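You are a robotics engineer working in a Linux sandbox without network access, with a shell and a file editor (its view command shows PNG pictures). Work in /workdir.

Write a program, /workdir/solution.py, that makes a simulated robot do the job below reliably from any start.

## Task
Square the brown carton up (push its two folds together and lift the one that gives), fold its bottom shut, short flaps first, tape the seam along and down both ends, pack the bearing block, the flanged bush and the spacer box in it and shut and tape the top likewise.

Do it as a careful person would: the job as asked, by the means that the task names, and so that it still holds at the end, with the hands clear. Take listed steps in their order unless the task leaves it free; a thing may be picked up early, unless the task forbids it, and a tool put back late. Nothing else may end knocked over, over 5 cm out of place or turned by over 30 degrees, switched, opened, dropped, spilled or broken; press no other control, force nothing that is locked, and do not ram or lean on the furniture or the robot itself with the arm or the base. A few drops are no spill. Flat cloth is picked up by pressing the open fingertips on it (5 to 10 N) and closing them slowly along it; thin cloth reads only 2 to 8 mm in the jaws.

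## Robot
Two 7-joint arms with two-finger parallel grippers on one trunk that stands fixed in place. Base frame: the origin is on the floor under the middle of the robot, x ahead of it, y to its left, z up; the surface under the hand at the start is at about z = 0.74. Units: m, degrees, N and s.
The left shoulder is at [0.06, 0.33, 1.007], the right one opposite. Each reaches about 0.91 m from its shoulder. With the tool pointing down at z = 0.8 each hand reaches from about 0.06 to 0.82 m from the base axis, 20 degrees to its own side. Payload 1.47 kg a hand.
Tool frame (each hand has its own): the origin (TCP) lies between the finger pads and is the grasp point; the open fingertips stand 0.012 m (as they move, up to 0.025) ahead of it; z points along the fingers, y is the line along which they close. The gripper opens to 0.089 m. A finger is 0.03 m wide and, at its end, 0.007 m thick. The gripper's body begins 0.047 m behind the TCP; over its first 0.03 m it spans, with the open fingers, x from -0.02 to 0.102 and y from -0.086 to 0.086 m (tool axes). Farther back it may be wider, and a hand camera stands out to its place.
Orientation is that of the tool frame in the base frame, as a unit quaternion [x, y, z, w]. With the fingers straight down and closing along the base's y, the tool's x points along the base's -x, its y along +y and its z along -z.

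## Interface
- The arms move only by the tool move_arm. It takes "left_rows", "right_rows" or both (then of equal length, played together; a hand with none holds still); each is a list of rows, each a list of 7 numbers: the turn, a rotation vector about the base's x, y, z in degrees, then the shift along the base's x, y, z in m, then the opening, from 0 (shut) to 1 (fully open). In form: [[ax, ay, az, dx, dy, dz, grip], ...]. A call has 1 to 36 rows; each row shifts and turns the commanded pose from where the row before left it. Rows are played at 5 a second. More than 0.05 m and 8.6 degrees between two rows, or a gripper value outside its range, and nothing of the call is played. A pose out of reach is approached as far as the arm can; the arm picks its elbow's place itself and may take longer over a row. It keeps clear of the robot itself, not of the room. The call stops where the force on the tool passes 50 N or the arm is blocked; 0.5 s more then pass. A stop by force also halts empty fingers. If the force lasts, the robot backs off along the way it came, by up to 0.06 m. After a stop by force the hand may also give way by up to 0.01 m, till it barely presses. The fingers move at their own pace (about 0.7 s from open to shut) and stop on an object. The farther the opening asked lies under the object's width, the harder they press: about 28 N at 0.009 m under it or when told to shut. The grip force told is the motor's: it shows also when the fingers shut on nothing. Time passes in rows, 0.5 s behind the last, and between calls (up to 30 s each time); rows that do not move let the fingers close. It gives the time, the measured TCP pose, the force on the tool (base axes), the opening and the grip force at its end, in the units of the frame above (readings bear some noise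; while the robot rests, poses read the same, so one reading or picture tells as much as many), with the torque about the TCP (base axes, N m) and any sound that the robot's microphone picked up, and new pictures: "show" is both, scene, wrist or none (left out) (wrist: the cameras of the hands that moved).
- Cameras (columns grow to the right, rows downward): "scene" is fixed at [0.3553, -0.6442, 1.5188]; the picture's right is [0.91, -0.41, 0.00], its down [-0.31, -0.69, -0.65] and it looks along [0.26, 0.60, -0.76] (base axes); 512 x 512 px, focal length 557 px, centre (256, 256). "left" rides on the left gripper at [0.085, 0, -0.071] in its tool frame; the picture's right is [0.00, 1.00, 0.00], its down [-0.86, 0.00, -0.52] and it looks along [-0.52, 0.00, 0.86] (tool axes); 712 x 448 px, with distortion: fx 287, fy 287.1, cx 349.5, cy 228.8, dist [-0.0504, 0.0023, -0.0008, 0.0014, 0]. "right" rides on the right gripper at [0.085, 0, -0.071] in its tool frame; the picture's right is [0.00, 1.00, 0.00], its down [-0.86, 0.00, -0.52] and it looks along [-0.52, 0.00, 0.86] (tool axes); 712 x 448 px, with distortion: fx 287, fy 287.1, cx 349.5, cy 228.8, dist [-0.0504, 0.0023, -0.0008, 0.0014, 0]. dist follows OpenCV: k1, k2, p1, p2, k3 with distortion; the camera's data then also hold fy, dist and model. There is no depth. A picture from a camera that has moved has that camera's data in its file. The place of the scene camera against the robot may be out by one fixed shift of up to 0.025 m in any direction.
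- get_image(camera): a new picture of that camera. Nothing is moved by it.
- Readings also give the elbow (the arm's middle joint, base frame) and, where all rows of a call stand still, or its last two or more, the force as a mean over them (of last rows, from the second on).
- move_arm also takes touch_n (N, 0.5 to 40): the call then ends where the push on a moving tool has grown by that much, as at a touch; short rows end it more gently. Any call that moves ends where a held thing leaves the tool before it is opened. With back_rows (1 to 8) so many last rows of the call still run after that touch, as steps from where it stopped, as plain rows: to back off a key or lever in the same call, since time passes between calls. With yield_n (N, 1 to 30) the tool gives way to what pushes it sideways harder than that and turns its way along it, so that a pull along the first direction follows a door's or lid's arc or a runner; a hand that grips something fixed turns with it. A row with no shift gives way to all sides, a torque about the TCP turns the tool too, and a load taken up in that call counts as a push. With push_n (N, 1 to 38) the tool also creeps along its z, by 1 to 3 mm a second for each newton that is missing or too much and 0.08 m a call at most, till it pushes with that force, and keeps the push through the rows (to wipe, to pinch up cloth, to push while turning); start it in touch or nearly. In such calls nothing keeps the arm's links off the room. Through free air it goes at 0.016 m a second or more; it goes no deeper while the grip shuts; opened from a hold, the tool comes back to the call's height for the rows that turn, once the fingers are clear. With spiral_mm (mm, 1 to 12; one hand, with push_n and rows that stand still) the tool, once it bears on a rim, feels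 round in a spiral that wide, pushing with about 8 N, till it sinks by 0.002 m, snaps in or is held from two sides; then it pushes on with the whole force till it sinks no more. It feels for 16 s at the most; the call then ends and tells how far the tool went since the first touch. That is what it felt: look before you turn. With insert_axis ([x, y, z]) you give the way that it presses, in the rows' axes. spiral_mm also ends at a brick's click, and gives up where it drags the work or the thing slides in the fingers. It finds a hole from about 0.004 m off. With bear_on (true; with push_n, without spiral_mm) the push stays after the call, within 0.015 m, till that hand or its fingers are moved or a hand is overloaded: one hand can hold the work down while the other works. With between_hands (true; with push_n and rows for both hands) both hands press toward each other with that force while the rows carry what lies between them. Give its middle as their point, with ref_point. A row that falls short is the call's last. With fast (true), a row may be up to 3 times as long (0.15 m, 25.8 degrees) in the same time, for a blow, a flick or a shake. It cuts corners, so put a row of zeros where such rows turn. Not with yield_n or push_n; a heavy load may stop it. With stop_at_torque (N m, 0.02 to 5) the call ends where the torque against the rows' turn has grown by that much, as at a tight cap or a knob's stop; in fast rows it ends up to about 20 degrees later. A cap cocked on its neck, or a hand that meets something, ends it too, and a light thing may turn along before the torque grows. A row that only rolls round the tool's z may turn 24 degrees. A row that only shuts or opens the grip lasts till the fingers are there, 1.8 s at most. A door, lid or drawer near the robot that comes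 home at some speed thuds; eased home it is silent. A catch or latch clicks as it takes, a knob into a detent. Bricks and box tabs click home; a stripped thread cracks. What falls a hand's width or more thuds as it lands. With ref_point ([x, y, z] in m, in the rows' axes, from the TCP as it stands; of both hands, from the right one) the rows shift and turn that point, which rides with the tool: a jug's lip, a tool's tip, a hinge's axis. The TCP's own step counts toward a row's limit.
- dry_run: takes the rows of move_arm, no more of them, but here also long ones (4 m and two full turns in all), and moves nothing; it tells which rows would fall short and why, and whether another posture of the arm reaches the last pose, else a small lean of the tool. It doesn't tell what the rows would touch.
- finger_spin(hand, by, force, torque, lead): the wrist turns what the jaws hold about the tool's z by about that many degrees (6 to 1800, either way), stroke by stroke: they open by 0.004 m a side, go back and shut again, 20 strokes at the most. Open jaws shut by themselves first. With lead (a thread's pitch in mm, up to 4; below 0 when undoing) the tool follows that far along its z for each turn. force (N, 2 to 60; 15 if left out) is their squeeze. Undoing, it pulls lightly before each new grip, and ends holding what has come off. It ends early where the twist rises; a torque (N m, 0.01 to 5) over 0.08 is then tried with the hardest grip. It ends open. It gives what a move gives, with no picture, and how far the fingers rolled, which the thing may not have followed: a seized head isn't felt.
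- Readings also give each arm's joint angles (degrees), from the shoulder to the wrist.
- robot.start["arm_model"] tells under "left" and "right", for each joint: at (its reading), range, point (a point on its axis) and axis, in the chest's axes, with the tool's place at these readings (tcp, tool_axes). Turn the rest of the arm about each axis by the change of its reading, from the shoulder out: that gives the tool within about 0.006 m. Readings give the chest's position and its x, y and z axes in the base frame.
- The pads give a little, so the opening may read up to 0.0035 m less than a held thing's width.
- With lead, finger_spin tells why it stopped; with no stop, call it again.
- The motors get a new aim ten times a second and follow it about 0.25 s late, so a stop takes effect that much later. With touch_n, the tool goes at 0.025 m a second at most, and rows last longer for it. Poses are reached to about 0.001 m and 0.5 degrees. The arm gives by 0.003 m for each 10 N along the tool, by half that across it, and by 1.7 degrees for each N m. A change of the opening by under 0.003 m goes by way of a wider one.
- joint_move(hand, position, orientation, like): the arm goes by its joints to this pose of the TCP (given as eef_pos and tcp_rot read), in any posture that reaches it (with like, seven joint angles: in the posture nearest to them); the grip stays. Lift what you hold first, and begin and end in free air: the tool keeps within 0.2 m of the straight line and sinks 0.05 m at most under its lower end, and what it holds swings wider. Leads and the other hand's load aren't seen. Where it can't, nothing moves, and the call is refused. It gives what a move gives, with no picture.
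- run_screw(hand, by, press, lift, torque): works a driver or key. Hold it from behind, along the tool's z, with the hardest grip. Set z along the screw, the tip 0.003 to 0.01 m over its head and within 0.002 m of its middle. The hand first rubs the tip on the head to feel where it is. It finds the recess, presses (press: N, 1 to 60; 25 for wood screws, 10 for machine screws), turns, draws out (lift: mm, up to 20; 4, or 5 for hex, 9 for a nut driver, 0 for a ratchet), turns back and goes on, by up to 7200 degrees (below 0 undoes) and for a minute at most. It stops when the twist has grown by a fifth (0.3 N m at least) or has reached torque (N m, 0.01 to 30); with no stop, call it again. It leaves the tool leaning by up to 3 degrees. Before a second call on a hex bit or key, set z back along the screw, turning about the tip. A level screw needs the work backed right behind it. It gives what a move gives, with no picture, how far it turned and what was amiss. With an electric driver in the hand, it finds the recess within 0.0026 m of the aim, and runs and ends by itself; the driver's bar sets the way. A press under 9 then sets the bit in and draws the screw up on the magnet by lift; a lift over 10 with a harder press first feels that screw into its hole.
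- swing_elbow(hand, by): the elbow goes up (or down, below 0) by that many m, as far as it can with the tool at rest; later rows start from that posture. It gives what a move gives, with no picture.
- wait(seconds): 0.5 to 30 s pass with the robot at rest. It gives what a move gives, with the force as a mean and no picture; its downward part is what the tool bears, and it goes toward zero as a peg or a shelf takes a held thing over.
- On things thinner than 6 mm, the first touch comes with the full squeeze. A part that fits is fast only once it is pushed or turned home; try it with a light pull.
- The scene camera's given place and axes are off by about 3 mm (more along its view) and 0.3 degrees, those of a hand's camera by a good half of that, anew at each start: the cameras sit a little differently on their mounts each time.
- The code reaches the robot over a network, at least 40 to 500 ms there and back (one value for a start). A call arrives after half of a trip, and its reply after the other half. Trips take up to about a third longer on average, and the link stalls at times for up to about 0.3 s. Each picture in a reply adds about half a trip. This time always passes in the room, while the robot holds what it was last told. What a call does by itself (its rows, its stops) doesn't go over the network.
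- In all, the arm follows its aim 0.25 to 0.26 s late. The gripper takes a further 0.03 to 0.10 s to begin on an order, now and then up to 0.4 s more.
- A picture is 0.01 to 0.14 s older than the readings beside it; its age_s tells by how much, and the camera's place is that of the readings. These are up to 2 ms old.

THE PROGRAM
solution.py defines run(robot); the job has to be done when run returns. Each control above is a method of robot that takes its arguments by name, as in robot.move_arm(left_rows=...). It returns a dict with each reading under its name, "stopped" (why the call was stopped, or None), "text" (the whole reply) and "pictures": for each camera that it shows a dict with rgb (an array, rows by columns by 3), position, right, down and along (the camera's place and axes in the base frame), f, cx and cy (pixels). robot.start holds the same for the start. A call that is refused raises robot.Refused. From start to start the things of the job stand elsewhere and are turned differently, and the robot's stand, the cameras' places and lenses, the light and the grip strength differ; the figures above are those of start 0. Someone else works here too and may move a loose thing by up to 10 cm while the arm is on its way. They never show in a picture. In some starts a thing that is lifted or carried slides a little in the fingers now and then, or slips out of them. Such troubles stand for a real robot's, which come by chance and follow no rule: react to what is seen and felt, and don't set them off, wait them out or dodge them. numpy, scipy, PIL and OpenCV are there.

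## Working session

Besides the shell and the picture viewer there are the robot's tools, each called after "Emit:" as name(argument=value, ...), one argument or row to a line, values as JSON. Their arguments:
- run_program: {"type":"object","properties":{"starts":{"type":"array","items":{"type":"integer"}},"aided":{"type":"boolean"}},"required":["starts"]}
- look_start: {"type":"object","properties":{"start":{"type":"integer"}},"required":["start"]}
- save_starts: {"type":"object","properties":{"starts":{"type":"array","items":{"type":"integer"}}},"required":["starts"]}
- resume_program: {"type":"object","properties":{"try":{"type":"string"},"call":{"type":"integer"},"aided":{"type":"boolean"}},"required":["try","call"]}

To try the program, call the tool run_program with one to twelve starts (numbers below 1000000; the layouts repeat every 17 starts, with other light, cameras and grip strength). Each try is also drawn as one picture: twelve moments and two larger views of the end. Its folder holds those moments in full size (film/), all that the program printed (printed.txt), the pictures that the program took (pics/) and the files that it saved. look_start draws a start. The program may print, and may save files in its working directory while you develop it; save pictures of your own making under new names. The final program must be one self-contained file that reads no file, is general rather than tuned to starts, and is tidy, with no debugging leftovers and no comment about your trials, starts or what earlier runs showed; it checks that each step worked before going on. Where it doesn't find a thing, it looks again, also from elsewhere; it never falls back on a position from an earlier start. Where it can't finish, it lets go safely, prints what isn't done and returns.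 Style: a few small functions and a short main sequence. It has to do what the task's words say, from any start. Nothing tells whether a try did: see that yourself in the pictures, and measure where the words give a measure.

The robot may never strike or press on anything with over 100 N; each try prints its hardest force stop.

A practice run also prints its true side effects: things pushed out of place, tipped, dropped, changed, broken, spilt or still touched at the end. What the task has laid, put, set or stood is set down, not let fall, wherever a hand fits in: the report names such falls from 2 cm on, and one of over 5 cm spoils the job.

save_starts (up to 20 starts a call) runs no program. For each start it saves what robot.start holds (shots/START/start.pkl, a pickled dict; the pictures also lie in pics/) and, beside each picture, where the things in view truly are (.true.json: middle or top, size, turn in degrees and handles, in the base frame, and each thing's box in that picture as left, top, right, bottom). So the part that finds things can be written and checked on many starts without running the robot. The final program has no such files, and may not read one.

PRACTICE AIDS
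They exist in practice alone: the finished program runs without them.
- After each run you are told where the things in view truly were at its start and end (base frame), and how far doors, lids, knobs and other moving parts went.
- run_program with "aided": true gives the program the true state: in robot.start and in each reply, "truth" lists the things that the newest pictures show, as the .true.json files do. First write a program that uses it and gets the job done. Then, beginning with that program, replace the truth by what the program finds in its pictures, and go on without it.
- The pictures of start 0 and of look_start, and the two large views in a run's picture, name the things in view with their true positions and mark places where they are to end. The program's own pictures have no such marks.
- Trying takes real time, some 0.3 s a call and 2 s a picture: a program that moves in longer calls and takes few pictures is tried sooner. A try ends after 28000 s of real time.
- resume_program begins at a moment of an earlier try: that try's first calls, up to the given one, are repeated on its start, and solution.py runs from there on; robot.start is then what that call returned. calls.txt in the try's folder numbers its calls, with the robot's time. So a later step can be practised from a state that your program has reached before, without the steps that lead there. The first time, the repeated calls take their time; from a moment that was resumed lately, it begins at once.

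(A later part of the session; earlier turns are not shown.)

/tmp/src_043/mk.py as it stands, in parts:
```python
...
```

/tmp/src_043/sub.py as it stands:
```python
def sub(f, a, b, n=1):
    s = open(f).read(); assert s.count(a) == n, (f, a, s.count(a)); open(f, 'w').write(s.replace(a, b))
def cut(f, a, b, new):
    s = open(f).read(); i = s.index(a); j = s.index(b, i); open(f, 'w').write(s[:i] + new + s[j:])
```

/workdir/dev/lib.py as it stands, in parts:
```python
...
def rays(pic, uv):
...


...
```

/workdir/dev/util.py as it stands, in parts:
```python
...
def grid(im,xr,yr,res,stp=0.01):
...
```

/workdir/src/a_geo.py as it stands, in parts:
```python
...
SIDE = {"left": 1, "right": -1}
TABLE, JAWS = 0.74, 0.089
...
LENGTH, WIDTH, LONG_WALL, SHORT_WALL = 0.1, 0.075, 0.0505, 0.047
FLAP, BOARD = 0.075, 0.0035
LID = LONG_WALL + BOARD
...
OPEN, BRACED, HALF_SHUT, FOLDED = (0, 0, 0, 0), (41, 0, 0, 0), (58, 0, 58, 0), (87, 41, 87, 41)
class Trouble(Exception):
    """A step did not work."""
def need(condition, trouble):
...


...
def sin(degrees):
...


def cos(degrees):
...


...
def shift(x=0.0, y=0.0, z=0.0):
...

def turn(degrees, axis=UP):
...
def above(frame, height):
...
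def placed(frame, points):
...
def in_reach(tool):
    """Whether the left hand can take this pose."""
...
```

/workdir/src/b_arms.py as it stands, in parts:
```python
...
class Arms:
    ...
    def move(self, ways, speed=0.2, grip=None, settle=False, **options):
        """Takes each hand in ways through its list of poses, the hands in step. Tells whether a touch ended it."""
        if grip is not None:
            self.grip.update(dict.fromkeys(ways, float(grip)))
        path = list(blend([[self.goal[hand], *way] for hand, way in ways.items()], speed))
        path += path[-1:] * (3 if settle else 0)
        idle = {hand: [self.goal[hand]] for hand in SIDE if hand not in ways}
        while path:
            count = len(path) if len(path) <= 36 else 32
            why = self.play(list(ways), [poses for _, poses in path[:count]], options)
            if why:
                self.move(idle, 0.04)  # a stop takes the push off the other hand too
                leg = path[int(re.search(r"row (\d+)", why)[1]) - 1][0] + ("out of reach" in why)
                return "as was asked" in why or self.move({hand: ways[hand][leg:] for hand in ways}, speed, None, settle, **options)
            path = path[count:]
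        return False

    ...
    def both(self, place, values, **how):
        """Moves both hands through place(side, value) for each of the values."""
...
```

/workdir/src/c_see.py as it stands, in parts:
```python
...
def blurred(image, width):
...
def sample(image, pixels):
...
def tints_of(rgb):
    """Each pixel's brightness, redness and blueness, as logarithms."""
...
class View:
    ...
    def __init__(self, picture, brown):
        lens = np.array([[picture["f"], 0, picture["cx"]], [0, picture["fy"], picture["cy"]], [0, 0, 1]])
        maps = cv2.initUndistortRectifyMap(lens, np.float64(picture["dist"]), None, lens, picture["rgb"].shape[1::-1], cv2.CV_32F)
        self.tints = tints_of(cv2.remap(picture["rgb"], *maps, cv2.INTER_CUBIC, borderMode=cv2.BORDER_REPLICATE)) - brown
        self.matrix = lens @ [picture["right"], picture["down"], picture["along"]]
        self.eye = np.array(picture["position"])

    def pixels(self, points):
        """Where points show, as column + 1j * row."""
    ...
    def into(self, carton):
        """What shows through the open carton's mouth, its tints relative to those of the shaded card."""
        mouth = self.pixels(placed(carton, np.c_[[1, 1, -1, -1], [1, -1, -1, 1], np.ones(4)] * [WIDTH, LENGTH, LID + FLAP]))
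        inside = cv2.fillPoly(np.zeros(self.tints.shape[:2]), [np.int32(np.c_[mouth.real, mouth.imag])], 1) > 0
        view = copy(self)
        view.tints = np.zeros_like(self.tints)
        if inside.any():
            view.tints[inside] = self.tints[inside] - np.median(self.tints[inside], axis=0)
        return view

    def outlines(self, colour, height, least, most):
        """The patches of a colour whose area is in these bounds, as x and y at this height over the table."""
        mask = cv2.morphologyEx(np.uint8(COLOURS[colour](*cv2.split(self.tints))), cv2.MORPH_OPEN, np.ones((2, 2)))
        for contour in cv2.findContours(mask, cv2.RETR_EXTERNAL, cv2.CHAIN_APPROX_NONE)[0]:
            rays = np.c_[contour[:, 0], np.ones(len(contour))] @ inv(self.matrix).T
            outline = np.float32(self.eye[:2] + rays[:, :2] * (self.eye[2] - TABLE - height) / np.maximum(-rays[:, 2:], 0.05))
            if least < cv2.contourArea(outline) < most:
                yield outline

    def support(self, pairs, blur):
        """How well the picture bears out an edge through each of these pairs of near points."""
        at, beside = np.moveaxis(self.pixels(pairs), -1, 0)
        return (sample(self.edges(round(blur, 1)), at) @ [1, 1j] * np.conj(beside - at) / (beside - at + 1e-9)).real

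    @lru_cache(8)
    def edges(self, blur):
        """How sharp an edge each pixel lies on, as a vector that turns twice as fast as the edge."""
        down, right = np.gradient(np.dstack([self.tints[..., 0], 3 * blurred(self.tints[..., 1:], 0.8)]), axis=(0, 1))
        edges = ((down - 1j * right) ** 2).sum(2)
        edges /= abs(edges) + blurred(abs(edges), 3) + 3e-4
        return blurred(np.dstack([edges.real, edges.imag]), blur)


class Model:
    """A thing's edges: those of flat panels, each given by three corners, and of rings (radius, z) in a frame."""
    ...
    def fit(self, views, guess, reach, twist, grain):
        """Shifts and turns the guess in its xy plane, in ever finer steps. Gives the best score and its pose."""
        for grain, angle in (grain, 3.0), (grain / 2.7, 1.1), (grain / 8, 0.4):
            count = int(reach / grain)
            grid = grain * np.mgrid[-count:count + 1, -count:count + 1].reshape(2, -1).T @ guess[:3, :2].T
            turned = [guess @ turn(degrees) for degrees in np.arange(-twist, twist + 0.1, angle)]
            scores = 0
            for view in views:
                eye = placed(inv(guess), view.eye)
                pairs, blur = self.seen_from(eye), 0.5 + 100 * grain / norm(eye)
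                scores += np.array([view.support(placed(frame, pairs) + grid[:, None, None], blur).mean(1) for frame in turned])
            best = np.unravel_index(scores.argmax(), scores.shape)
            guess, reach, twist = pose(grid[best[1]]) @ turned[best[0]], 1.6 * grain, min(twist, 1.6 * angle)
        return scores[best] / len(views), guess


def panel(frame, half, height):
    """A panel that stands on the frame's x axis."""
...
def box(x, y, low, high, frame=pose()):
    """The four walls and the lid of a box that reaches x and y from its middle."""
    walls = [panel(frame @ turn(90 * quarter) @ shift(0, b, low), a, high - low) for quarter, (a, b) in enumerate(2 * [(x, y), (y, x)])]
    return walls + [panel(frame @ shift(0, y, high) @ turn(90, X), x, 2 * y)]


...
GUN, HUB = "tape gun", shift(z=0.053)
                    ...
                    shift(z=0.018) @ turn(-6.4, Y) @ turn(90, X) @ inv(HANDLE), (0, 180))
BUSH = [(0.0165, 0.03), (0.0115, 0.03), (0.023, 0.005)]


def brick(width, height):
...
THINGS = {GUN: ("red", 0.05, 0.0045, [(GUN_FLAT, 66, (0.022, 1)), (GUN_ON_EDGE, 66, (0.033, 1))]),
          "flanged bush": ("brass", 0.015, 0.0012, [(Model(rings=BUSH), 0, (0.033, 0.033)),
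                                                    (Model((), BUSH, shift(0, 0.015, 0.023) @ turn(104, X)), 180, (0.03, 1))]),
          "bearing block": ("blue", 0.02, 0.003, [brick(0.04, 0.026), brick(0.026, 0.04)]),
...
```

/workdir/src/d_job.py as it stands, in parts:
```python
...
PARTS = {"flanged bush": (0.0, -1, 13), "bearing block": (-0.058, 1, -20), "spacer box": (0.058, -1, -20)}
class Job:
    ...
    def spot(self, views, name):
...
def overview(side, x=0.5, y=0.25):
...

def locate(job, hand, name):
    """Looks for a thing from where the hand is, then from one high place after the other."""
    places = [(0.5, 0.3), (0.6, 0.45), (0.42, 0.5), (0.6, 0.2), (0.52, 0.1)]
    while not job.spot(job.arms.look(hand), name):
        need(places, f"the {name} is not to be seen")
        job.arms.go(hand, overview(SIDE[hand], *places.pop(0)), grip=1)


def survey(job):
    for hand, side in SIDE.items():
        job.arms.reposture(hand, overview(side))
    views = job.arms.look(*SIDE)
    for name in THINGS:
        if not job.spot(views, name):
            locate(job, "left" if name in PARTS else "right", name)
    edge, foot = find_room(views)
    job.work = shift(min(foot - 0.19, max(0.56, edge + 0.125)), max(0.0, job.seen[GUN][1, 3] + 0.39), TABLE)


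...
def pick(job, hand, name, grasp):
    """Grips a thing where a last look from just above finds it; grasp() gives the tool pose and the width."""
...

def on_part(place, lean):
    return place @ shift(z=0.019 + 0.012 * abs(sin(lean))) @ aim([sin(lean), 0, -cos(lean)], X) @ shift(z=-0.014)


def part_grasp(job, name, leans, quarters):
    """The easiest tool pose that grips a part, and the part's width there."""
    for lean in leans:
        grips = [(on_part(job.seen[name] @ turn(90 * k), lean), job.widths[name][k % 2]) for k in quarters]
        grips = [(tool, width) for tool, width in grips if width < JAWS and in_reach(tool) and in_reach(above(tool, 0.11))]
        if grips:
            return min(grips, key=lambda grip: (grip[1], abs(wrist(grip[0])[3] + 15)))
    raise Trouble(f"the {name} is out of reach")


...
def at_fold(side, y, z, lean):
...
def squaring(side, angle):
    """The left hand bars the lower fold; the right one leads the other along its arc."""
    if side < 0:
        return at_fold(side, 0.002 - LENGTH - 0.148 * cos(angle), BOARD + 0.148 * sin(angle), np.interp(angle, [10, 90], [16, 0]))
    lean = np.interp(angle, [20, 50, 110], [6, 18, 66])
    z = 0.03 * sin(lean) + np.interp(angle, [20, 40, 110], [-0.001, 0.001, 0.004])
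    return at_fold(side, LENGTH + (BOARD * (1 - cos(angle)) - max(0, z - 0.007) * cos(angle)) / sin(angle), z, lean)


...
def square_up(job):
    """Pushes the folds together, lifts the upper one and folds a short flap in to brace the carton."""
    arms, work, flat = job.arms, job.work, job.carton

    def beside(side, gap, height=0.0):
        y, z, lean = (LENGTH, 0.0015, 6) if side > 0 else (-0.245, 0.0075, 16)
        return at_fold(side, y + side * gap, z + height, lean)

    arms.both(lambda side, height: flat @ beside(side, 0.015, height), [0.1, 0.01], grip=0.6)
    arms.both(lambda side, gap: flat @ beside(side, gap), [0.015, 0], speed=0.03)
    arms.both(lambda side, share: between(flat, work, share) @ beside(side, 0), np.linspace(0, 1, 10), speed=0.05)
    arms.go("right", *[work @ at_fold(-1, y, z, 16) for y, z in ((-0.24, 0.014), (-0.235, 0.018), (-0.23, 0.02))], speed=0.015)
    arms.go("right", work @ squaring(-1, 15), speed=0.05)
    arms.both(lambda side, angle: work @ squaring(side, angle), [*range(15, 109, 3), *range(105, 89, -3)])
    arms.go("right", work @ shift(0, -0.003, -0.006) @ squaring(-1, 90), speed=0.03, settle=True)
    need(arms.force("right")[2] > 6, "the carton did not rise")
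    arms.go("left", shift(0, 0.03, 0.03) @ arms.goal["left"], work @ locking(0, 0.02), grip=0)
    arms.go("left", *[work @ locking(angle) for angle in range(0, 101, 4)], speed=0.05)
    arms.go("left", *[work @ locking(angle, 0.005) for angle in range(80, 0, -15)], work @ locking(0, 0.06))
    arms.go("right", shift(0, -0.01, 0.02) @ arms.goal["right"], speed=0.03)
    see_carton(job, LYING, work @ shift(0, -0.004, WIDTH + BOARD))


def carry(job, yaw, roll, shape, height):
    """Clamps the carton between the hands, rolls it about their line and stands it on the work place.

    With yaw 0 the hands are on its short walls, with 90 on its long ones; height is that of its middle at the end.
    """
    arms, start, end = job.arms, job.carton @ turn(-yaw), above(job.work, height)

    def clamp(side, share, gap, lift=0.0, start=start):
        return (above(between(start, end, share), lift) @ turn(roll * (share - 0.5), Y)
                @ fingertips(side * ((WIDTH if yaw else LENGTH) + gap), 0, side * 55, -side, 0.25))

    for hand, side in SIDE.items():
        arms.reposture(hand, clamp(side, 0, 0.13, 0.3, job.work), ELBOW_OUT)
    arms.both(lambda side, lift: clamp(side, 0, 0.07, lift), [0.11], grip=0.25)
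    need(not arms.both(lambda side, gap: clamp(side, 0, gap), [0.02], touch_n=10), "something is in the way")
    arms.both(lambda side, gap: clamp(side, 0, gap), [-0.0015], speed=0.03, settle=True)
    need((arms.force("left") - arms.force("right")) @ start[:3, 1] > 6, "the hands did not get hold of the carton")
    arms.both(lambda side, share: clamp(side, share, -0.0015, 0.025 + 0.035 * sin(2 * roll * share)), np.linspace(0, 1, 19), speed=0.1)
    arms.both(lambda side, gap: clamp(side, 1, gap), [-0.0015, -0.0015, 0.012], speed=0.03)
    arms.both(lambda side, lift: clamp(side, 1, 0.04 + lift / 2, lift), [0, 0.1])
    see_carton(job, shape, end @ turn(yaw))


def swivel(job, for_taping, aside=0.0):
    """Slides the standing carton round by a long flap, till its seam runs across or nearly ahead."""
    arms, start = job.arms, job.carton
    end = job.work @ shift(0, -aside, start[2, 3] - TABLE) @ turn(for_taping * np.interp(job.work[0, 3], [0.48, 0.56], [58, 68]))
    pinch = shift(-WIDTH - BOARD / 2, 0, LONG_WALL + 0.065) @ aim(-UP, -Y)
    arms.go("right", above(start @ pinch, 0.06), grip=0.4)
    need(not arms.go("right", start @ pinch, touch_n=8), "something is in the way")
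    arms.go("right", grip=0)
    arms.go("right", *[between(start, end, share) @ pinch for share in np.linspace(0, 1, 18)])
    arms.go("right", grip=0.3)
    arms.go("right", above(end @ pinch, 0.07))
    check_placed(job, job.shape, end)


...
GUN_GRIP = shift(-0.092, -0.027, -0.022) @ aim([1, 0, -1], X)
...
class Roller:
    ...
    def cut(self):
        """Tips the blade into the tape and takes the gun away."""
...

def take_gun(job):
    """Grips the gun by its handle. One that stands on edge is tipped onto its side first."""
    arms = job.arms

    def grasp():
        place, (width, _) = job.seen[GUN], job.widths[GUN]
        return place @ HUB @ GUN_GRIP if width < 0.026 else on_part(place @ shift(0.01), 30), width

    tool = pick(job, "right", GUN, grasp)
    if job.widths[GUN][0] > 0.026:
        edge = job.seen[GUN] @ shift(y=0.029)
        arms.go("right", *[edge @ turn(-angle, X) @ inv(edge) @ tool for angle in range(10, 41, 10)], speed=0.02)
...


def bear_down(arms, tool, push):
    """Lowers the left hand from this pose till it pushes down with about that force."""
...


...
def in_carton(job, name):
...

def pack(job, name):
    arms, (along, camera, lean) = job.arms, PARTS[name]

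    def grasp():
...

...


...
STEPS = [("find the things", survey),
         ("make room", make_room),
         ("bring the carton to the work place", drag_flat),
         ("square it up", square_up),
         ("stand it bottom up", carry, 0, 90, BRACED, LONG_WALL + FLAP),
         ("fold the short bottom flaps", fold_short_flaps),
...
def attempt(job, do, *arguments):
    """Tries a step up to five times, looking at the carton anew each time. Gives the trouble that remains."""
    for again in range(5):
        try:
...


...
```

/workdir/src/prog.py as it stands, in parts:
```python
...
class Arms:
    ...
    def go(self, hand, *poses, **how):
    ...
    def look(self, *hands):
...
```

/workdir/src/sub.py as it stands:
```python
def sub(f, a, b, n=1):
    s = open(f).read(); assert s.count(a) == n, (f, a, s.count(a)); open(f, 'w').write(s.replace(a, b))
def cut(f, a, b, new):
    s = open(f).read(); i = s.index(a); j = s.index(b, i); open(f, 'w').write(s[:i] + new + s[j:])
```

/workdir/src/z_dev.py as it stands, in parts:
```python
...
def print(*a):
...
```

```bash
cd /workdir/src && python3 - <<'E'
from sub import *
cut('d_job.py','def locate(job','def survey','''def locate(job, hand, name):
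    """Looks for a thing from where the hand is, then from one high place after the other, last in the carton."""
    views = job.arms.look(hand)
    for place in (0.5, 0.3), (0.6, 0.45), (0.42, 0.5), (0.6, 0.2), (0.52, 0.1):
        if job.spot(views[-1:], name):
            return
        job.arms.go(hand, overview(SIDE[hand], *place), grip=1)
        views += job.arms.look(hand)
    inside = [view.into(job.carton) for view in views[1:] if job.shape == OPEN]
    need(job.spot(views[-1:], name) or job.spot(inside, name), f"the {name} is not to be seen")


''')
sub('d_job.py','up to five times','up to eight times')
sub('d_job.py','for again in range(5):','for again in range(8):')
E
grep -n "def locate" -A16 d_job.py
cat > x4.py <<'E'

def probe(job):
    for name in PARTS:
        job.arms.go("left", overview(1, 0.5, 0.5))
        try:
            locate(job, "left", name); print(name, in_carton(job, name))
        except Trouble as e: print(e)
STEPS[17] = ("probe", probe)
E
./mk.py from=047_start35:17 last=17 extra=x4.py
```

```text
26:def locate(job, hand, name):
27-    """Looks for a thing from where the hand is, then from one high place after the other, last in the carton."""
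28-    views = job.arms.look(hand)
29-    for place in (0.5, 0.3), (0.6, 0.45), (0.42, 0.5), (0.6, 0.2), (0.52, 0.1):
30-        if job.spot(views[-1:], name):
31-            return
32-        job.arms.go(hand, overview(SIDE[hand], *place), grip=1)
33-        views += job.arms.look(hand)
34-    inside = [view.into(job.carton) for view in views[1:] if job.shape == OPEN]
35-    need(job.spot(views[-1:], name) or job.spot(inside, name), f"the {name} is not to be seen")
36-
37-
38-def survey(job):
39-    for hand, side in SIDE.items():
40-        job.arms.reposture(hand, overview(side))
41-    views = job.arms.look(*SIDE)
42-    for name in THINGS:
resume 047_start35 327
1153 lines; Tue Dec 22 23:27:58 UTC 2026
```

Emit:
resume_program(
  try="047_start35",
  call=327,
  aided=true,
)

```text
start 35: the program ran to its end; ended at 797 s after 39 calls; force stops 0; side effects: none; picture: runs/048_start35/film.png
truly, at the start (base frame, m): brown carton middle [0.66, -0.108, 0.742], turned -90.0 degrees; bearing block middle [0.745, 0.161, 0.753], turned -142.0 degrees; brown carton inside top [0.616, -0.108, 0.818], turned -90.0 degrees; flanged bush middle [0.544, 0.131, 0.755], turned -24.0 degrees; spacer box middle [0.529, 0.208, 0.755], turned -3.0 degrees; brown carton back bottom flap middle [0.572, -0.259, 0.751], turned to 0.0 degrees (shut 90.0, open 0.0); brown carton right bottom flap middle [0.576, -0.284, 0.744], turned to -0.0 degrees (shut 90.0, open 0.0); brown carton front bottom flap middle [0.571, -0.109, 0.742], turned to 0.0 degrees (shut 90.0, open 0.0); brown carton left bottom flap middle [0.575, -0.084, 0.748], turned to 0.0 degrees (shut 90.0, open 0.0); brown carton back wall middle [0.661, -0.258, 0.751], turned to 178.0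 degrees (shut 90.0, open 0.0); brown carton right wall middle [0.661, -0.283, 0.744], turned to 2.0 degrees (shut 90.0, open 0.0); brown carton left wall middle [0.66, -0.083, 0.748], turned to 2.0 degrees (shut 90.0, open 0.0); brown carton back top flap middle [0.75, -0.258, 0.751], turned to 0.0 degrees (shut 90.0, open 0.0); brown carton right top flap middle [0.746, -0.283, 0.744], turned to -0.0 degrees (shut 90.0, open 0.0); brown carton front top flap middle [0.749, -0.108, 0.742], turned to 0.0 degrees (shut 90.0, open 0.0); brown carton left top flap middle [0.745, -0.083, 0.748], turned to 0.0 degrees (shut 90.0, open 0.0)
truly, at the end (base frame, m): brown carton middle [0.517, 0.0, 0.792], turned 90.0 degrees; bearing block middle [0.595, -0.062, 0.76], turned 89.0 degrees; brown carton inside top [0.594, 0.0, 0.748], turned 90.0 degrees; flanged bush middle [0.594, 0.001, 0.758], turned -111.0 degrees; spacer box middle [0.594, 0.057, 0.763], turned -90.0 degrees; brown carton front top flap middle [0.517, 0.0, 0.881], turned to 0.1 degrees (shut 90.0, open 0.0); brown carton right top flap middle [0.594, 0.103, 0.877], turned to 0.3 degrees (shut 90.0, open 0.0); brown carton left top flap middle [0.594, -0.101, 0.877], turned to 0.0 degrees (shut 90.0, open 0.0); brown carton back top flap middle [0.671, 0.002, 0.881], turned to 0.0 degrees (shut 90.0, open 0.0); brown carton right wall middle [0.594, 0.103, 0.792], turned to 88.8 degrees (shut 90.0, open 0.0); brown carton left wall middle [0.594, -0.101, 0.792], turned to 88.8 degrees (shut 90.0, open 0.0); brown carton back wall middle [0.671, 0.002, 0.792], turned to 91.2 degrees (shut 90.0, open 0.0); brown carton front bottom flap middle [0.555, 0.0, 0.742], turned to 90.0 degrees (shut 90.0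, open 0.0); brown carton right bottom flap middle [0.595, 0.065, 0.745], turned to 89.7 degrees (shut 90.0, open 0.0); brown carton left bottom flap middle [0.593, -0.063, 0.745], turned to 89.7 degrees (shut 90.0, open 0.0); brown carton back bottom flap middle [0.633, 0.002, 0.742], turned to 90.0 degrees (shut 90.0, open 0.0)
truly, parts that move: brown carton back bottom flap turns from 90 (shut) to 0 (open) degrees: 0 at the start, -0.3 to 90.3 on the way, 90 at the end; brown carton right bottom flap turns from 90 (shut) to 0 (open) degrees: -0 at the start, -0 to 113.5 on the way, 89.7 at the end; brown carton front bottom flap turns from 90 (shut) to 0 (open) degrees: 0 at the start, -1.5 to 90.3 on the way, 90 at the end; brown carton left bottom flap turns from 90 (shut) to 0 (open) degrees: 0 at the start, 0 to 115.4 on the way, 89.7 at the end; brown carton back wall turns from 90 (shut) to 0 (open) degrees: 178 at the start, 67.2 to 178 on the way, 91.2 at the end; brown carton right wall turns from 90 (shut) to 0 (open) degrees: 2 at the start, 2 to 112.8 on the way, 88.8 at the end; brown carton left wall turns from 90 (shut) to 0 (open) degrees: 2 at the start, 2 to 112.8 on the way, 88.8 at the end; brown carton back top flap turns from 90 (shut) to 0 (open) degrees: 0 at the start, -0.2 to 3.1 on the way, 0 at the end
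flanged bush True
bearing block True
spacer box True
DONE call 366 t=796
```

```bash
cd /workdir && grep "  see" runs/048*/log.txt | cut -c1-170; cd src; awk 'length>120 {print FILENAME":"FNR": "length}' a_geo.py b_arms.py c_see.py d_job.py | tr '\n' ' '
```

```text
  see 330 flanged bush true (0.594,0.001,0.0) vis None None n/a []
  see 333 flanged bush true (0.594,0.001,0.0) vis None None n/a [0.31, 0.23]
  see 336 flanged bush true (0.594,0.001,0.0) vis None None n/a []
  see 339 flanged bush true (0.594,0.001,0.0) vis None None n/a []
  see 342 flanged bush true (0.594,0.001,0.0) vis (0.600,-0.001,178.3) (0.03, 1) [5.9,-1.8,-1.7] [0.41, 0.35]
  see 345 bearing block true (0.595,-0.062,89.0) vis None None n/a []
  see 348 bearing block true (0.595,-0.062,89.0) vis (0.597,-0.068,89.8) (0.04, 0.07) [-6.1,-2.3,0.8] [0.52, 0.26]
  see 351 spacer box true (0.594,0.057,-90.0) vis None None n/a [0.15, 0.13, 0.12]
  see 354 spacer box true (0.594,0.057,-90.0) vis None None n/a [0.14, 0.14, 0.13]
  see 357 spacer box true (0.594,0.057,-90.0) vis None None n/a [0.28, 0.17]
  see 360 spacer box true (0.594,0.057,-90.0) vis None None n/a [0.11, 0.08]
  see 363 spacer box true (0.594,0.057,-90.0) vis None None n/a [0.27, 0.21]
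  see 366 spacer box true (0.594,0.057,-90.0) vis None None n/a []
  see 366 spacer box true (0.594,0.057,-90.0) vis (0.596,0.056,90.0) (0.045, 0.07) [1.4,2.4,0.0] [0.49, 0.34, 0.34]
b_arms.py:35: 132 c_see.py:27: 130 c_see.py:28: 121 c_see.py:39: 124 c_see.py:52: 126 c_see.py:99: 128 c_see.py:112: 136 c_see.py:187: 127 d_job.py:92: 123 d_job.py:151: 130 d_job.py:175: 127 d_job.py:204: 135 d_job.py:213: 129 
```

```bash
cd /workdir/src && python3 - <<'E'
from sub import *
sub('b_arms.py','''                return "as was asked" in why or self.move({hand: ways[hand][leg:] for hand in ways}, speed, None, settle, **options)
''','''                rest = {hand: way[leg:] for hand, way in ways.items()}
                return "as was asked" in why or self.move(rest, speed, None, settle, **options)
''')
sub('c_see.py','''        maps = cv2.initUndistortRectifyMap(lens, np.float64(picture["dist"]), None, lens, picture["rgb"].shape[1::-1], cv2.CV_32F)
        self.tints = tints_of(cv2.remap(picture["rgb"], *maps, cv2.INTER_CUBIC, borderMode=cv2.BORDER_REPLICATE)) - brown
''','''        rgb, distortion = picture["rgb"], np.float64(picture["dist"])
        maps = cv2.initUndistortRectifyMap(lens, distortion, None, lens, rgb.shape[1::-1], cv2.CV_32F)
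        self.tints = tints_of(cv2.remap(rgb, *maps, cv2.INTER_CUBIC, borderMode=cv2.BORDER_REPLICATE)) - brown
''')
sub('c_see.py','''        mouth = self.pixels(placed(carton, np.c_[[1, 1, -1, -1], [1, -1, -1, 1], np.ones(4)] * [WIDTH, LENGTH, LID + FLAP]))
''','''        corners = np.array([[1, 1, 1], [1, -1, 1], [-1, -1, 1], [-1, 1, 1]]) * [WIDTH, LENGTH, LID + FLAP]
        mouth = self.pixels(placed(carton, corners))
''')
sub('c_see.py','''        return (sample(self.edges(round(blur, 1)), at) @ [1, 1j] * np.conj(beside - at) / (beside - at + 1e-9)).real
''','''        along = beside - at + 1e-9
        return (sample(self.edges(round(blur, 1)), at) @ [1, 1j] * np.conj(along) / along).real
''')
sub('c_see.py','''            outline = np.float32(self.eye[:2] + rays[:, :2] * (self.eye[2] - TABLE - height) / np.maximum(-rays[:, 2:], 0.05))
''','''            depths = (self.eye[2] - TABLE - height) / np.maximum(-rays[:, 2:], 0.05)
            outline = np.float32(self.eye[:2] + rays[:, :2] * depths)
''')
sub('c_see.py','''        down, right = np.gradient(np.dstack([self.tints[..., 0], 3 * blurred(self.tints[..., 1:], 0.8)]), axis=(0, 1))
''','''        layers = np.dstack([self.tints[..., 0], 3 * blurred(self.tints[..., 1:], 0.8)])
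        down, right = np.gradient(layers, axis=(0, 1))
''')
sub('c_see.py','''                scores += np.array([view.support(placed(frame, pairs) + grid[:, None, None], blur).mean(1) for frame in turned])
''','''                moved = (placed(frame, pairs) + grid[:, None, None] for frame in turned)
                scores += np.array([view.support(points, blur).mean(1) for points in moved])
''')
sub('c_see.py','''    walls = [panel(frame @ turn(90 * quarter) @ shift(0, b, low), a, high - low) for quarter, (a, b) in enumerate(2 * [(x, y), (y, x)])]
''','''    walls = [panel(frame @ turn(90 * quarter) @ shift(0, b, low), a, high - low)
             for quarter, (a, b) in enumerate(2 * [(x, y), (y, x)])]
''')
sub('c_see.py','''BUSH = [(0.0165, 0.03), (0.0115, 0.03), (0.023, 0.005)]
''','''BUSH = [(0.0165, 0.03), (0.0115, 0.03), (0.023, 0.005)]
BUSH_UPRIGHT, BUSH_ON_SIDE = Model((), BUSH), Model((), BUSH, shift(0, 0.015, 0.023) @ turn(104, X))
''')
sub('c_see.py','''[(Model(rings=BUSH), 0, (0.033, 0.033)),
                                                    (Model((), BUSH, shift(0, 0.015, 0.023) @ turn(104, X)), 180, (0.03, 1))]),''','''[(BUSH_UPRIGHT, 0, (0.033, 0.033)), (BUSH_ON_SIDE, 180, (0.03, 1))]),''')
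sub('d_job.py','''        grips = [(tool, width) for tool, width in grips if width < JAWS and in_reach(tool) and in_reach(above(tool, 0.11))]
''','''        grips = [(tool, width) for tool, width in grips
                 if width < JAWS and in_reach(tool) and in_reach(above(tool, 0.11))]
''')
sub('d_job.py','''        return at_fold(side, 0.002 - LENGTH - 0.148 * cos(angle), BOARD + 0.148 * sin(angle), np.interp(angle, [10, 90], [16, 0]))
''','''        lean = np.interp(angle, [10, 90], [16, 0])
        return at_fold(side, 0.002 - LENGTH - 0.148 * cos(angle), BOARD + 0.148 * sin(angle), lean)
''')
sub('d_job.py','''    arms.go("right", *[work @ at_fold(-1, y, z, 16) for y, z in ((-0.24, 0.014), (-0.235, 0.018), (-0.23, 0.02))], speed=0.015)
''','''    pushing = [work @ at_fold(-1, y, z, 16) for y, z in ((-0.24, 0.014), (-0.235, 0.018), (-0.23, 0.02))]
    arms.go("right", *pushing, speed=0.015)
''')
sub('d_job.py','''    arms.both(lambda side, share: clamp(side, share, -0.0015, 0.025 + 0.035 * sin(2 * roll * share)), np.linspace(0, 1, 19), speed=0.1)
''','''    arms.both(lambda side, share: clamp(side, share, -0.0015, 0.025 + 0.035 * sin(2 * roll * share)),
              np.linspace(0, 1, 19), speed=0.1)
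''')
sub('d_job.py','''    end = job.work @ shift(0, -aside, start[2, 3] - TABLE) @ turn(for_taping * np.interp(job.work[0, 3], [0.48, 0.56], [58, 68]))
''','''    yaw = np.interp(job.work[0, 3], [0.48, 0.56], [58, 68]) if for_taping else 0
    end = job.work @ shift(0, -aside, start[2, 3] - TABLE) @ turn(yaw)
''')
cut('d_job.py','def take_gun(job):','def bear_down','''def on_edge(job):
    return job.widths[GUN][0] > 0.026


def lay_flat(job, tool):
    """Tips the held gun from its edge onto its side and lets go."""
    arms, edge = job.arms, job.seen[GUN] @ shift(y=0.029)
    arms.go("right", *[edge @ turn(-angle, X) @ inv(edge) @ tool for angle in range(10, 41, 10)], speed=0.02)
    del arms.loads["right"]
    arms.go("right", grip=0.6)
    arms.go("right", arms.goal["right"] @ shift(0, 0.015, -0.05), speed=0.02)


def take_gun(job):
    """Grips the gun by its handle and lifts it."""
    def grasp():
        place = job.seen[GUN]
        return on_part(place @ shift(0.01), 30) if on_edge(job) else place @ HUB @ GUN_GRIP, job.widths[GUN][0]

    tool = pick(job, "right", GUN, grasp)
    if on_edge(job):
        lay_flat(job, tool)
        raise Trouble("the tape gun stood on edge")
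    job.gun_home = job.arms.loads["right"] = tool if job.gun_home is None else job.gun_home
    job.arms.go("right", above(tool, 0.22), speed=0.12)


''')
sub('d_job.py','''def on_part(place, lean):
''','''def on_part(place, lean):
    """The tool pose that grips a part low down, leaning along its length."""
''')
sub('d_job.py','''def survey(job):
''','''def survey(job):
    """Finds the things and chooses a work place clear of the table's edge, the leaflet and the gun."""
''')
sub('d_job.py','''def pack(job, name):
''','''def pack(job, name):
    """Sets a part down in its slot. To fetch one that has strayed, the carton is first slid aside."""
''')
E
awk 'length>120 {print FILENAME":"FNR": "length}' a_geo.py b_arms.py c_see.py d_job.py; ./mk.py final; python3 chk.py; python3 t15.py | head -3; cp ../solution.py ../dev/final_a.py
```

```text
983 lines; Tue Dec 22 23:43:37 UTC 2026
undefined [] unused ['_', '__init__', 'run']
047_start14 (0.601,-0.507,-11.0) +0-0-0 +30-0-15 | +60-0 +48-21 | +41 +41 |
047_start26 (0.597,-0.351,-3.2) +50-0-0 +27-0-11 | +60-0 +47-27 | +44 +42 |
047_start32 (0.576,-0.431,32.0) 
```

Emit:
run_program(
  starts=[107,108,111,112,114,115,116,117,118,119,120,121],
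)

```text
start 107: the program ran to its end; ended at 928 s after 437 calls; force stops 0; side effects: none; picture: runs/049_start107/film.png
truly, at the start (base frame, m): brown carton middle [0.63, 0.005, 0.742], turned -90.0 degrees; bearing block middle [0.682, 0.145, 0.753], turned 7.0 degrees; brown carton inside top [0.585, 0.005, 0.818], turned -90.0 degrees; flanged bush middle [0.753, 0.316, 0.755], turned 25.0 degrees; spacer box middle [0.827, 0.238, 0.755], turned -4.0 degrees; brown carton back bottom flap middle [0.541, -0.145, 0.751], turned to 0.0 degrees (shut 90.0, open 0.0); brown carton right bottom flap middle [0.545, -0.17, 0.744], turned to -0.0 degrees (shut 90.0, open 0.0); brown carton front bottom flap middle [0.541, 0.005, 0.742], turned to 0.0 degrees (shut 90.0, open 0.0); brown carton left bottom flap middle [0.545, 0.03, 0.748], turned to 0.0 degrees (shut 90.0, open 0.0); brown carton back wall middle [0.63, -0.145, 0.751], turned to 178.0 degrees (shut 90.0, open 0.0); brown carton left wall middle [0.63, 0.03, 0.748], turned to 2.0 degrees (shut 90.0, open 0.0); brown carton right wall middle [0.63, -0.17, 0.744], turned to 2.0 degrees (shut 90.0, open 0.0); brown carton left top flap middle [0.715, 0.03, 0.748], turned to 0.0 degrees (shut 90.0, open 0.0); brown carton front top flap middle [0.719, 0.005, 0.742], turned to 0.0 degrees (shut 90.0, open 0.0)
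truly, at the end (base frame, m): brown carton middle [0.533, -0.073, 0.792], turned 157.0 degrees; brown carton front top flap middle [0.548, -0.038, 0.843], turned to 90.2 degrees (shut 90.0, open 0.0); brown carton back top flap middle [0.575, 0.035, 0.843], turned to 90.2 degrees (shut 90.0, open 0.0); brown carton right top flap middle [0.503, 0.024, 0.839], turned to 89.9 degrees (shut 90.0, open 0.0); brown carton left top flap middle [0.62, -0.027, 0.839], turned to 89.9 degrees (shut 90.0, open 0.0); brown carton back wall middle [0.59, 0.07, 0.792], turned to 91.1 degrees (shut 90.0, open 0.0); brown carton right wall middle [0.468, 0.038, 0.792], turned to 88.9 degrees (shut 90.0, open 0.0); brown carton left wall middle [0.655, -0.041, 0.792], turned to 88.9 degrees (shut 90.0, open 0.0); red tape gun middle [0.632, -0.409, 0.769], turned 11.0 degrees
truly, parts that move: brown carton back bottom flap turns from 90 (shut) to 0 (open) degrees: 0 at the start, -1.5 to 90.3 on the way, 90 at the end; brown carton right bottom flap turns from 90 (shut) to 0 (open) degrees: -0 at the start, -0 to 112 on the way, 89.7 at the end; brown carton front bottom flap turns from 90 (shut) to 0 (open) degrees: 0 at the start, -1.6 to 90.3 on the way, 90 at the end; brown carton left bottom flap turns from 90 (shut) to 0 (open) degrees: 0 at the start, 0 to 115.9 on the way, 89.7 at the end; brown carton back wall turns from 90 (shut) to 0 (open) degrees: 178 at the start, 69.3 to 178 on the way, 91.1 at the end; brown carton left wall turns from 90 (shut) to 0 (open) degrees: 2 at the start, 2 to 110.7 on the way, 88.9 at the end; brown carton right wall turns from 90 (shut) to 0 (open) degrees: 2 at the start, 2 to 110.7 on the way, 88.9 at the end; brown carton left top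 flap turns from 90 (shut) to 0 (open) degrees: 0 at the start, 0 to 113.1 on the way, 89.9 at the end
The carton is packed, shut and taped.

start 108: the program ran to its end; ended at 731 s after 424 calls; force stops 0; side effects: none; picture: runs/049_start108/film.png
truly, at the start (base frame, m): brown carton middle [0.68, -0.145, 0.742], turned -90.0 degrees; bearing block middle [0.558, 0.09, 0.753], turned -71.0 degrees; brown carton inside top [0.635, -0.145, 0.818], turned -90.0 degrees; flanged bush middle [0.609, -0.012, 0.755], turned 144.0 degrees; spacer box middle [0.74, 0.147, 0.755], turned -127.0 degrees; brown carton back bottom flap middle [0.591, -0.295, 0.751], turned to 0.0 degrees (shut 90.0, open 0.0); brown carton front bottom flap middle [0.591, -0.145, 0.742], turned to 0.0 degrees (shut 90.0, open 0.0); brown carton left bottom flap middle [0.595, -0.12, 0.748], turned to 0.0 degrees (shut 90.0, open 0.0); brown carton right bottom flap middle [0.595, -0.32, 0.744], turned to -0.0 degrees (shut 90.0, open 0.0); brown carton back wall middle [0.68, -0.295, 0.751], turned to 178.0 degrees (shut 90.0, open 0.0); brown carton left wall middle [0.68, -0.12, 0.748], turned to 2.0 degrees (shut 90.0, open 0.0); brown carton back top flap middle [0.769, -0.295, 0.751], turned to 0.0 degrees (shut 90.0, open 0.0); brown carton left top flap middle [0.765, -0.12, 0.748], turned to 0.0 degrees (shut 90.0, open 0.0); brown carton front top flap middle [0.769, -0.145, 0.742], turned to 0.0 degrees (shut 90.0, open 0.0)
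truly, at the end (base frame, m): brown carton middle [0.555, -0.066, 0.866], turned -23.0 degrees; bearing block middle [0.553, 0.362, 0.753], turned -71.0 degrees; brown carton inside top [0.585, 0.005, 0.911], turned -23.0 degrees; flanged bush middle [0.614, 0.48, 0.755], turned 144.0 degrees; spacer box middle [0.673, 0.36, 0.755], turned -127.0 degrees; brown carton front bottom flap middle [0.567, -0.038, 0.94], turned to 53.0 degrees (shut 90.0, open 0.0); brown carton back bottom flap middle [0.609, 0.045, 0.94], turned to 52.9 degrees (shut 90.0, open 0.0); brown carton left bottom flap middle [0.529, 0.027, 0.914], turned to 88.8 degrees (shut 90.0, open 0.0); brown carton right bottom flap middle [0.647, -0.02, 0.914], turned to 88.8 degrees (shut 90.0, open 0.0); brown carton left wall middle [0.494, 0.044, 0.866], turned to 87.4 degrees (shut 90.0, open 0.0); brown carton back wall middle [0.621, 0.073, 0.866], turned to 92.6 degrees (shut 90.0, open 0.0); brown carton right wall middle [0.682, -0.036, 0.866], turned to 87.4 degrees (shut 90.0, open 0.0); brown carton left top flap middle [0.494, 0.044, 0.782], turned to 0.0 degrees (shut 90.0, open 0.0); brown carton front top flap middle [0.555, -0.065, 0.778], turned to 1.3 degrees (shut 90.0, open 0.0); brown carton back top flap middle [0.621, 0.073, 0.778], turned to 0.6 degrees (shut 90.0, open 0.0)
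truly, parts that move: brown carton back bottom flap turns from 90 (shut) to 0 (open) degrees: 0 at the start, -1.5 to 90.3 on the way, 52.9 at the end; brown carton front bottom flap turns from 90 (shut) to 0 (open) degrees: 0 at the start, -1.5 to 90.3 on the way, 53 at the end; brown carton left bottom flap turns from 90 (shut) to 0 (open) degrees: 0 at the start, 0 to 117.5 on the way, 88.8 at the end; brown carton right bottom flap turns from 90 (shut) to 0 (open) degrees: -0 at the start, -0 to 111.9 on the way, 88.8 at the end; brown carton back wall turns from 90 (shut) to 0 (open) degrees: 178 at the start, 68.8 to 178 on the way, 92.6 at the end; brown carton left wall turns from 90 (shut) to 0 (open) degrees: 2 at the start, 2 to 111.2 on the way, 87.4 at the end; brown carton back top flap turns from 90 (shut) to 0 (open) degrees: 0 at the start, -0.6 to 3.2 on the way, 0.6 at the end; brown carton left top flap turns from 90 (shut) to 0 (open) degrees: 0 at the start, 0 to 0 on the way, 0 at the end
Stopped: the tape gun is not to be seen. Not done: tape the bottom; put the gun back; set it straight; tip it on its end; stand it on its bottom; turn it for packing; pack the flanged bush; pack the bearing block; pack the spacer box; fold the short top flaps; turn it for taping again; fold the long top flaps; tape the top; put the gun back again

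start 111: the program ran to its end; ended at 953 s after 437 calls; force stops 0; side effects: none; picture: runs/049_start111/film.png
truly, at the start (base frame, m): brown carton middle [0.578, -0.019, 0.742], turned -118.0 degrees; bearing block middle [0.649, 0.303, 0.753], turned -60.0 degrees; brown carton inside top [0.539, 0.002, 0.818], turned -118.0 degrees; flanged bush middle [0.397, 0.287, 0.755], turned -172.0 degrees; spacer box middle [0.624, 0.174, 0.755], turned -163.0 degrees; brown carton back bottom flap middle [0.43, -0.11, 0.751], turned to 0.0 degrees (shut 90.0, open 0.0); brown carton right bottom flap middle [0.421, -0.134, 0.744], turned to -0.0 degrees (shut 90.0, open 0.0); brown carton back wall middle [0.508, -0.152, 0.751], turned to 178.0 degrees (shut 90.0, open 0.0); brown carton right wall middle [0.496, -0.174, 0.744], turned to 2.0 degrees (shut 90.0, open 0.0); brown carton back top flap middle [0.586, -0.193, 0.751], turned to 0.0 degrees (shut 90.0, open 0.0); brown carton right top flap middle [0.571, -0.214, 0.744], turned to -0.0 degrees (shut 90.0, open 0.0); brown carton front bottom flap middle [0.5, 0.023, 0.742], turned to 0.0 degrees (shut 90.0, open 0.0); brown carton left bottom flap middle [0.515, 0.043, 0.748], turned to 0.0 degrees (shut 90.0, open 0.0); brown carton left wall middle [0.59, 0.003, 0.748], turned to 2.0 degrees (shut 90.0, open 0.0); brown carton front top flap middle [0.657, -0.061, 0.742], turned to 0.0 degrees (shut 90.0, open 0.0); brown carton left top flap middle [0.665, -0.037, 0.748], turned to 0.0 degrees (shut 90.0, open 0.0)
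truly, at the end (base frame, m): brown carton middle [0.534, -0.035, 0.792], turned 158.0 degrees; brown carton front top flap middle [0.548, 0.0, 0.843], turned to 90.2 degrees (shut 90.0, open 0.0); brown carton back top flap middle [0.575, 0.073, 0.843], turned to 90.2 degrees (shut 90.0, open 0.0); brown carton right top flap middle [0.503, 0.061, 0.839], turned to 89.9 degrees (shut 90.0, open 0.0); brown carton left top flap middle [0.62, 0.012, 0.839], turned to 89.9 degrees (shut 90.0, open 0.0); brown carton back wall middle [0.59, 0.108, 0.792], turned to 91.1 degrees (shut 90.0, open 0.0); brown carton right wall middle [0.467, 0.075, 0.792], turned to 88.9 degrees (shut 90.0, open 0.0); brown carton left wall middle [0.656, -0.002, 0.792], turned to 88.9 degrees (shut 90.0, open 0.0); red tape gun middle [0.56, -0.361, 0.769], turned -3.0 degrees
truly, parts that move: brown carton back bottom flap turns from 90 (shut) to 0 (open) degrees: 0 at the start, -1.5 to 90.3 on the way, 90 at the end; brown carton right bottom flap turns from 90 (shut) to 0 (open) degrees: -0 at the start, -0 to 112.1 on the way, 89.7 at the end; brown carton back wall turns from 90 (shut) to 0 (open) degrees: 178 at the start, 69.8 to 178 on the way, 91.1 at the end; brown carton right wall turns from 90 (shut) to 0 (open) degrees: 2 at the start, 2 to 110.2 on the way, 88.9 at the end; brown carton back top flap turns from 90 (shut) to 0 (open) degrees: 0 at the start, -1.3 to 90.3 on the way, 90.2 at the end; brown carton right top flap turns from 90 (shut) to 0 (open) degrees: -0 at the start, -0 to 113.5 on the way, 89.9 at the end; brown carton front bottom flap turns from 90 (shut) to 0 (open) degrees: 0 at the start, -1.5 to 90.3 on the way, 90 at the end; brown carton left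 bottom flap turns from 90 (shut) to 0 (open) degrees: 0 at the start, 0 to 116.5 on the way, 89.7 at the end
The carton is packed, shut and taped.

start 112: the program ran to its end; ended at 952 s after 460 calls; force stops 0; side effects: none; picture: runs/049_start112/film.png
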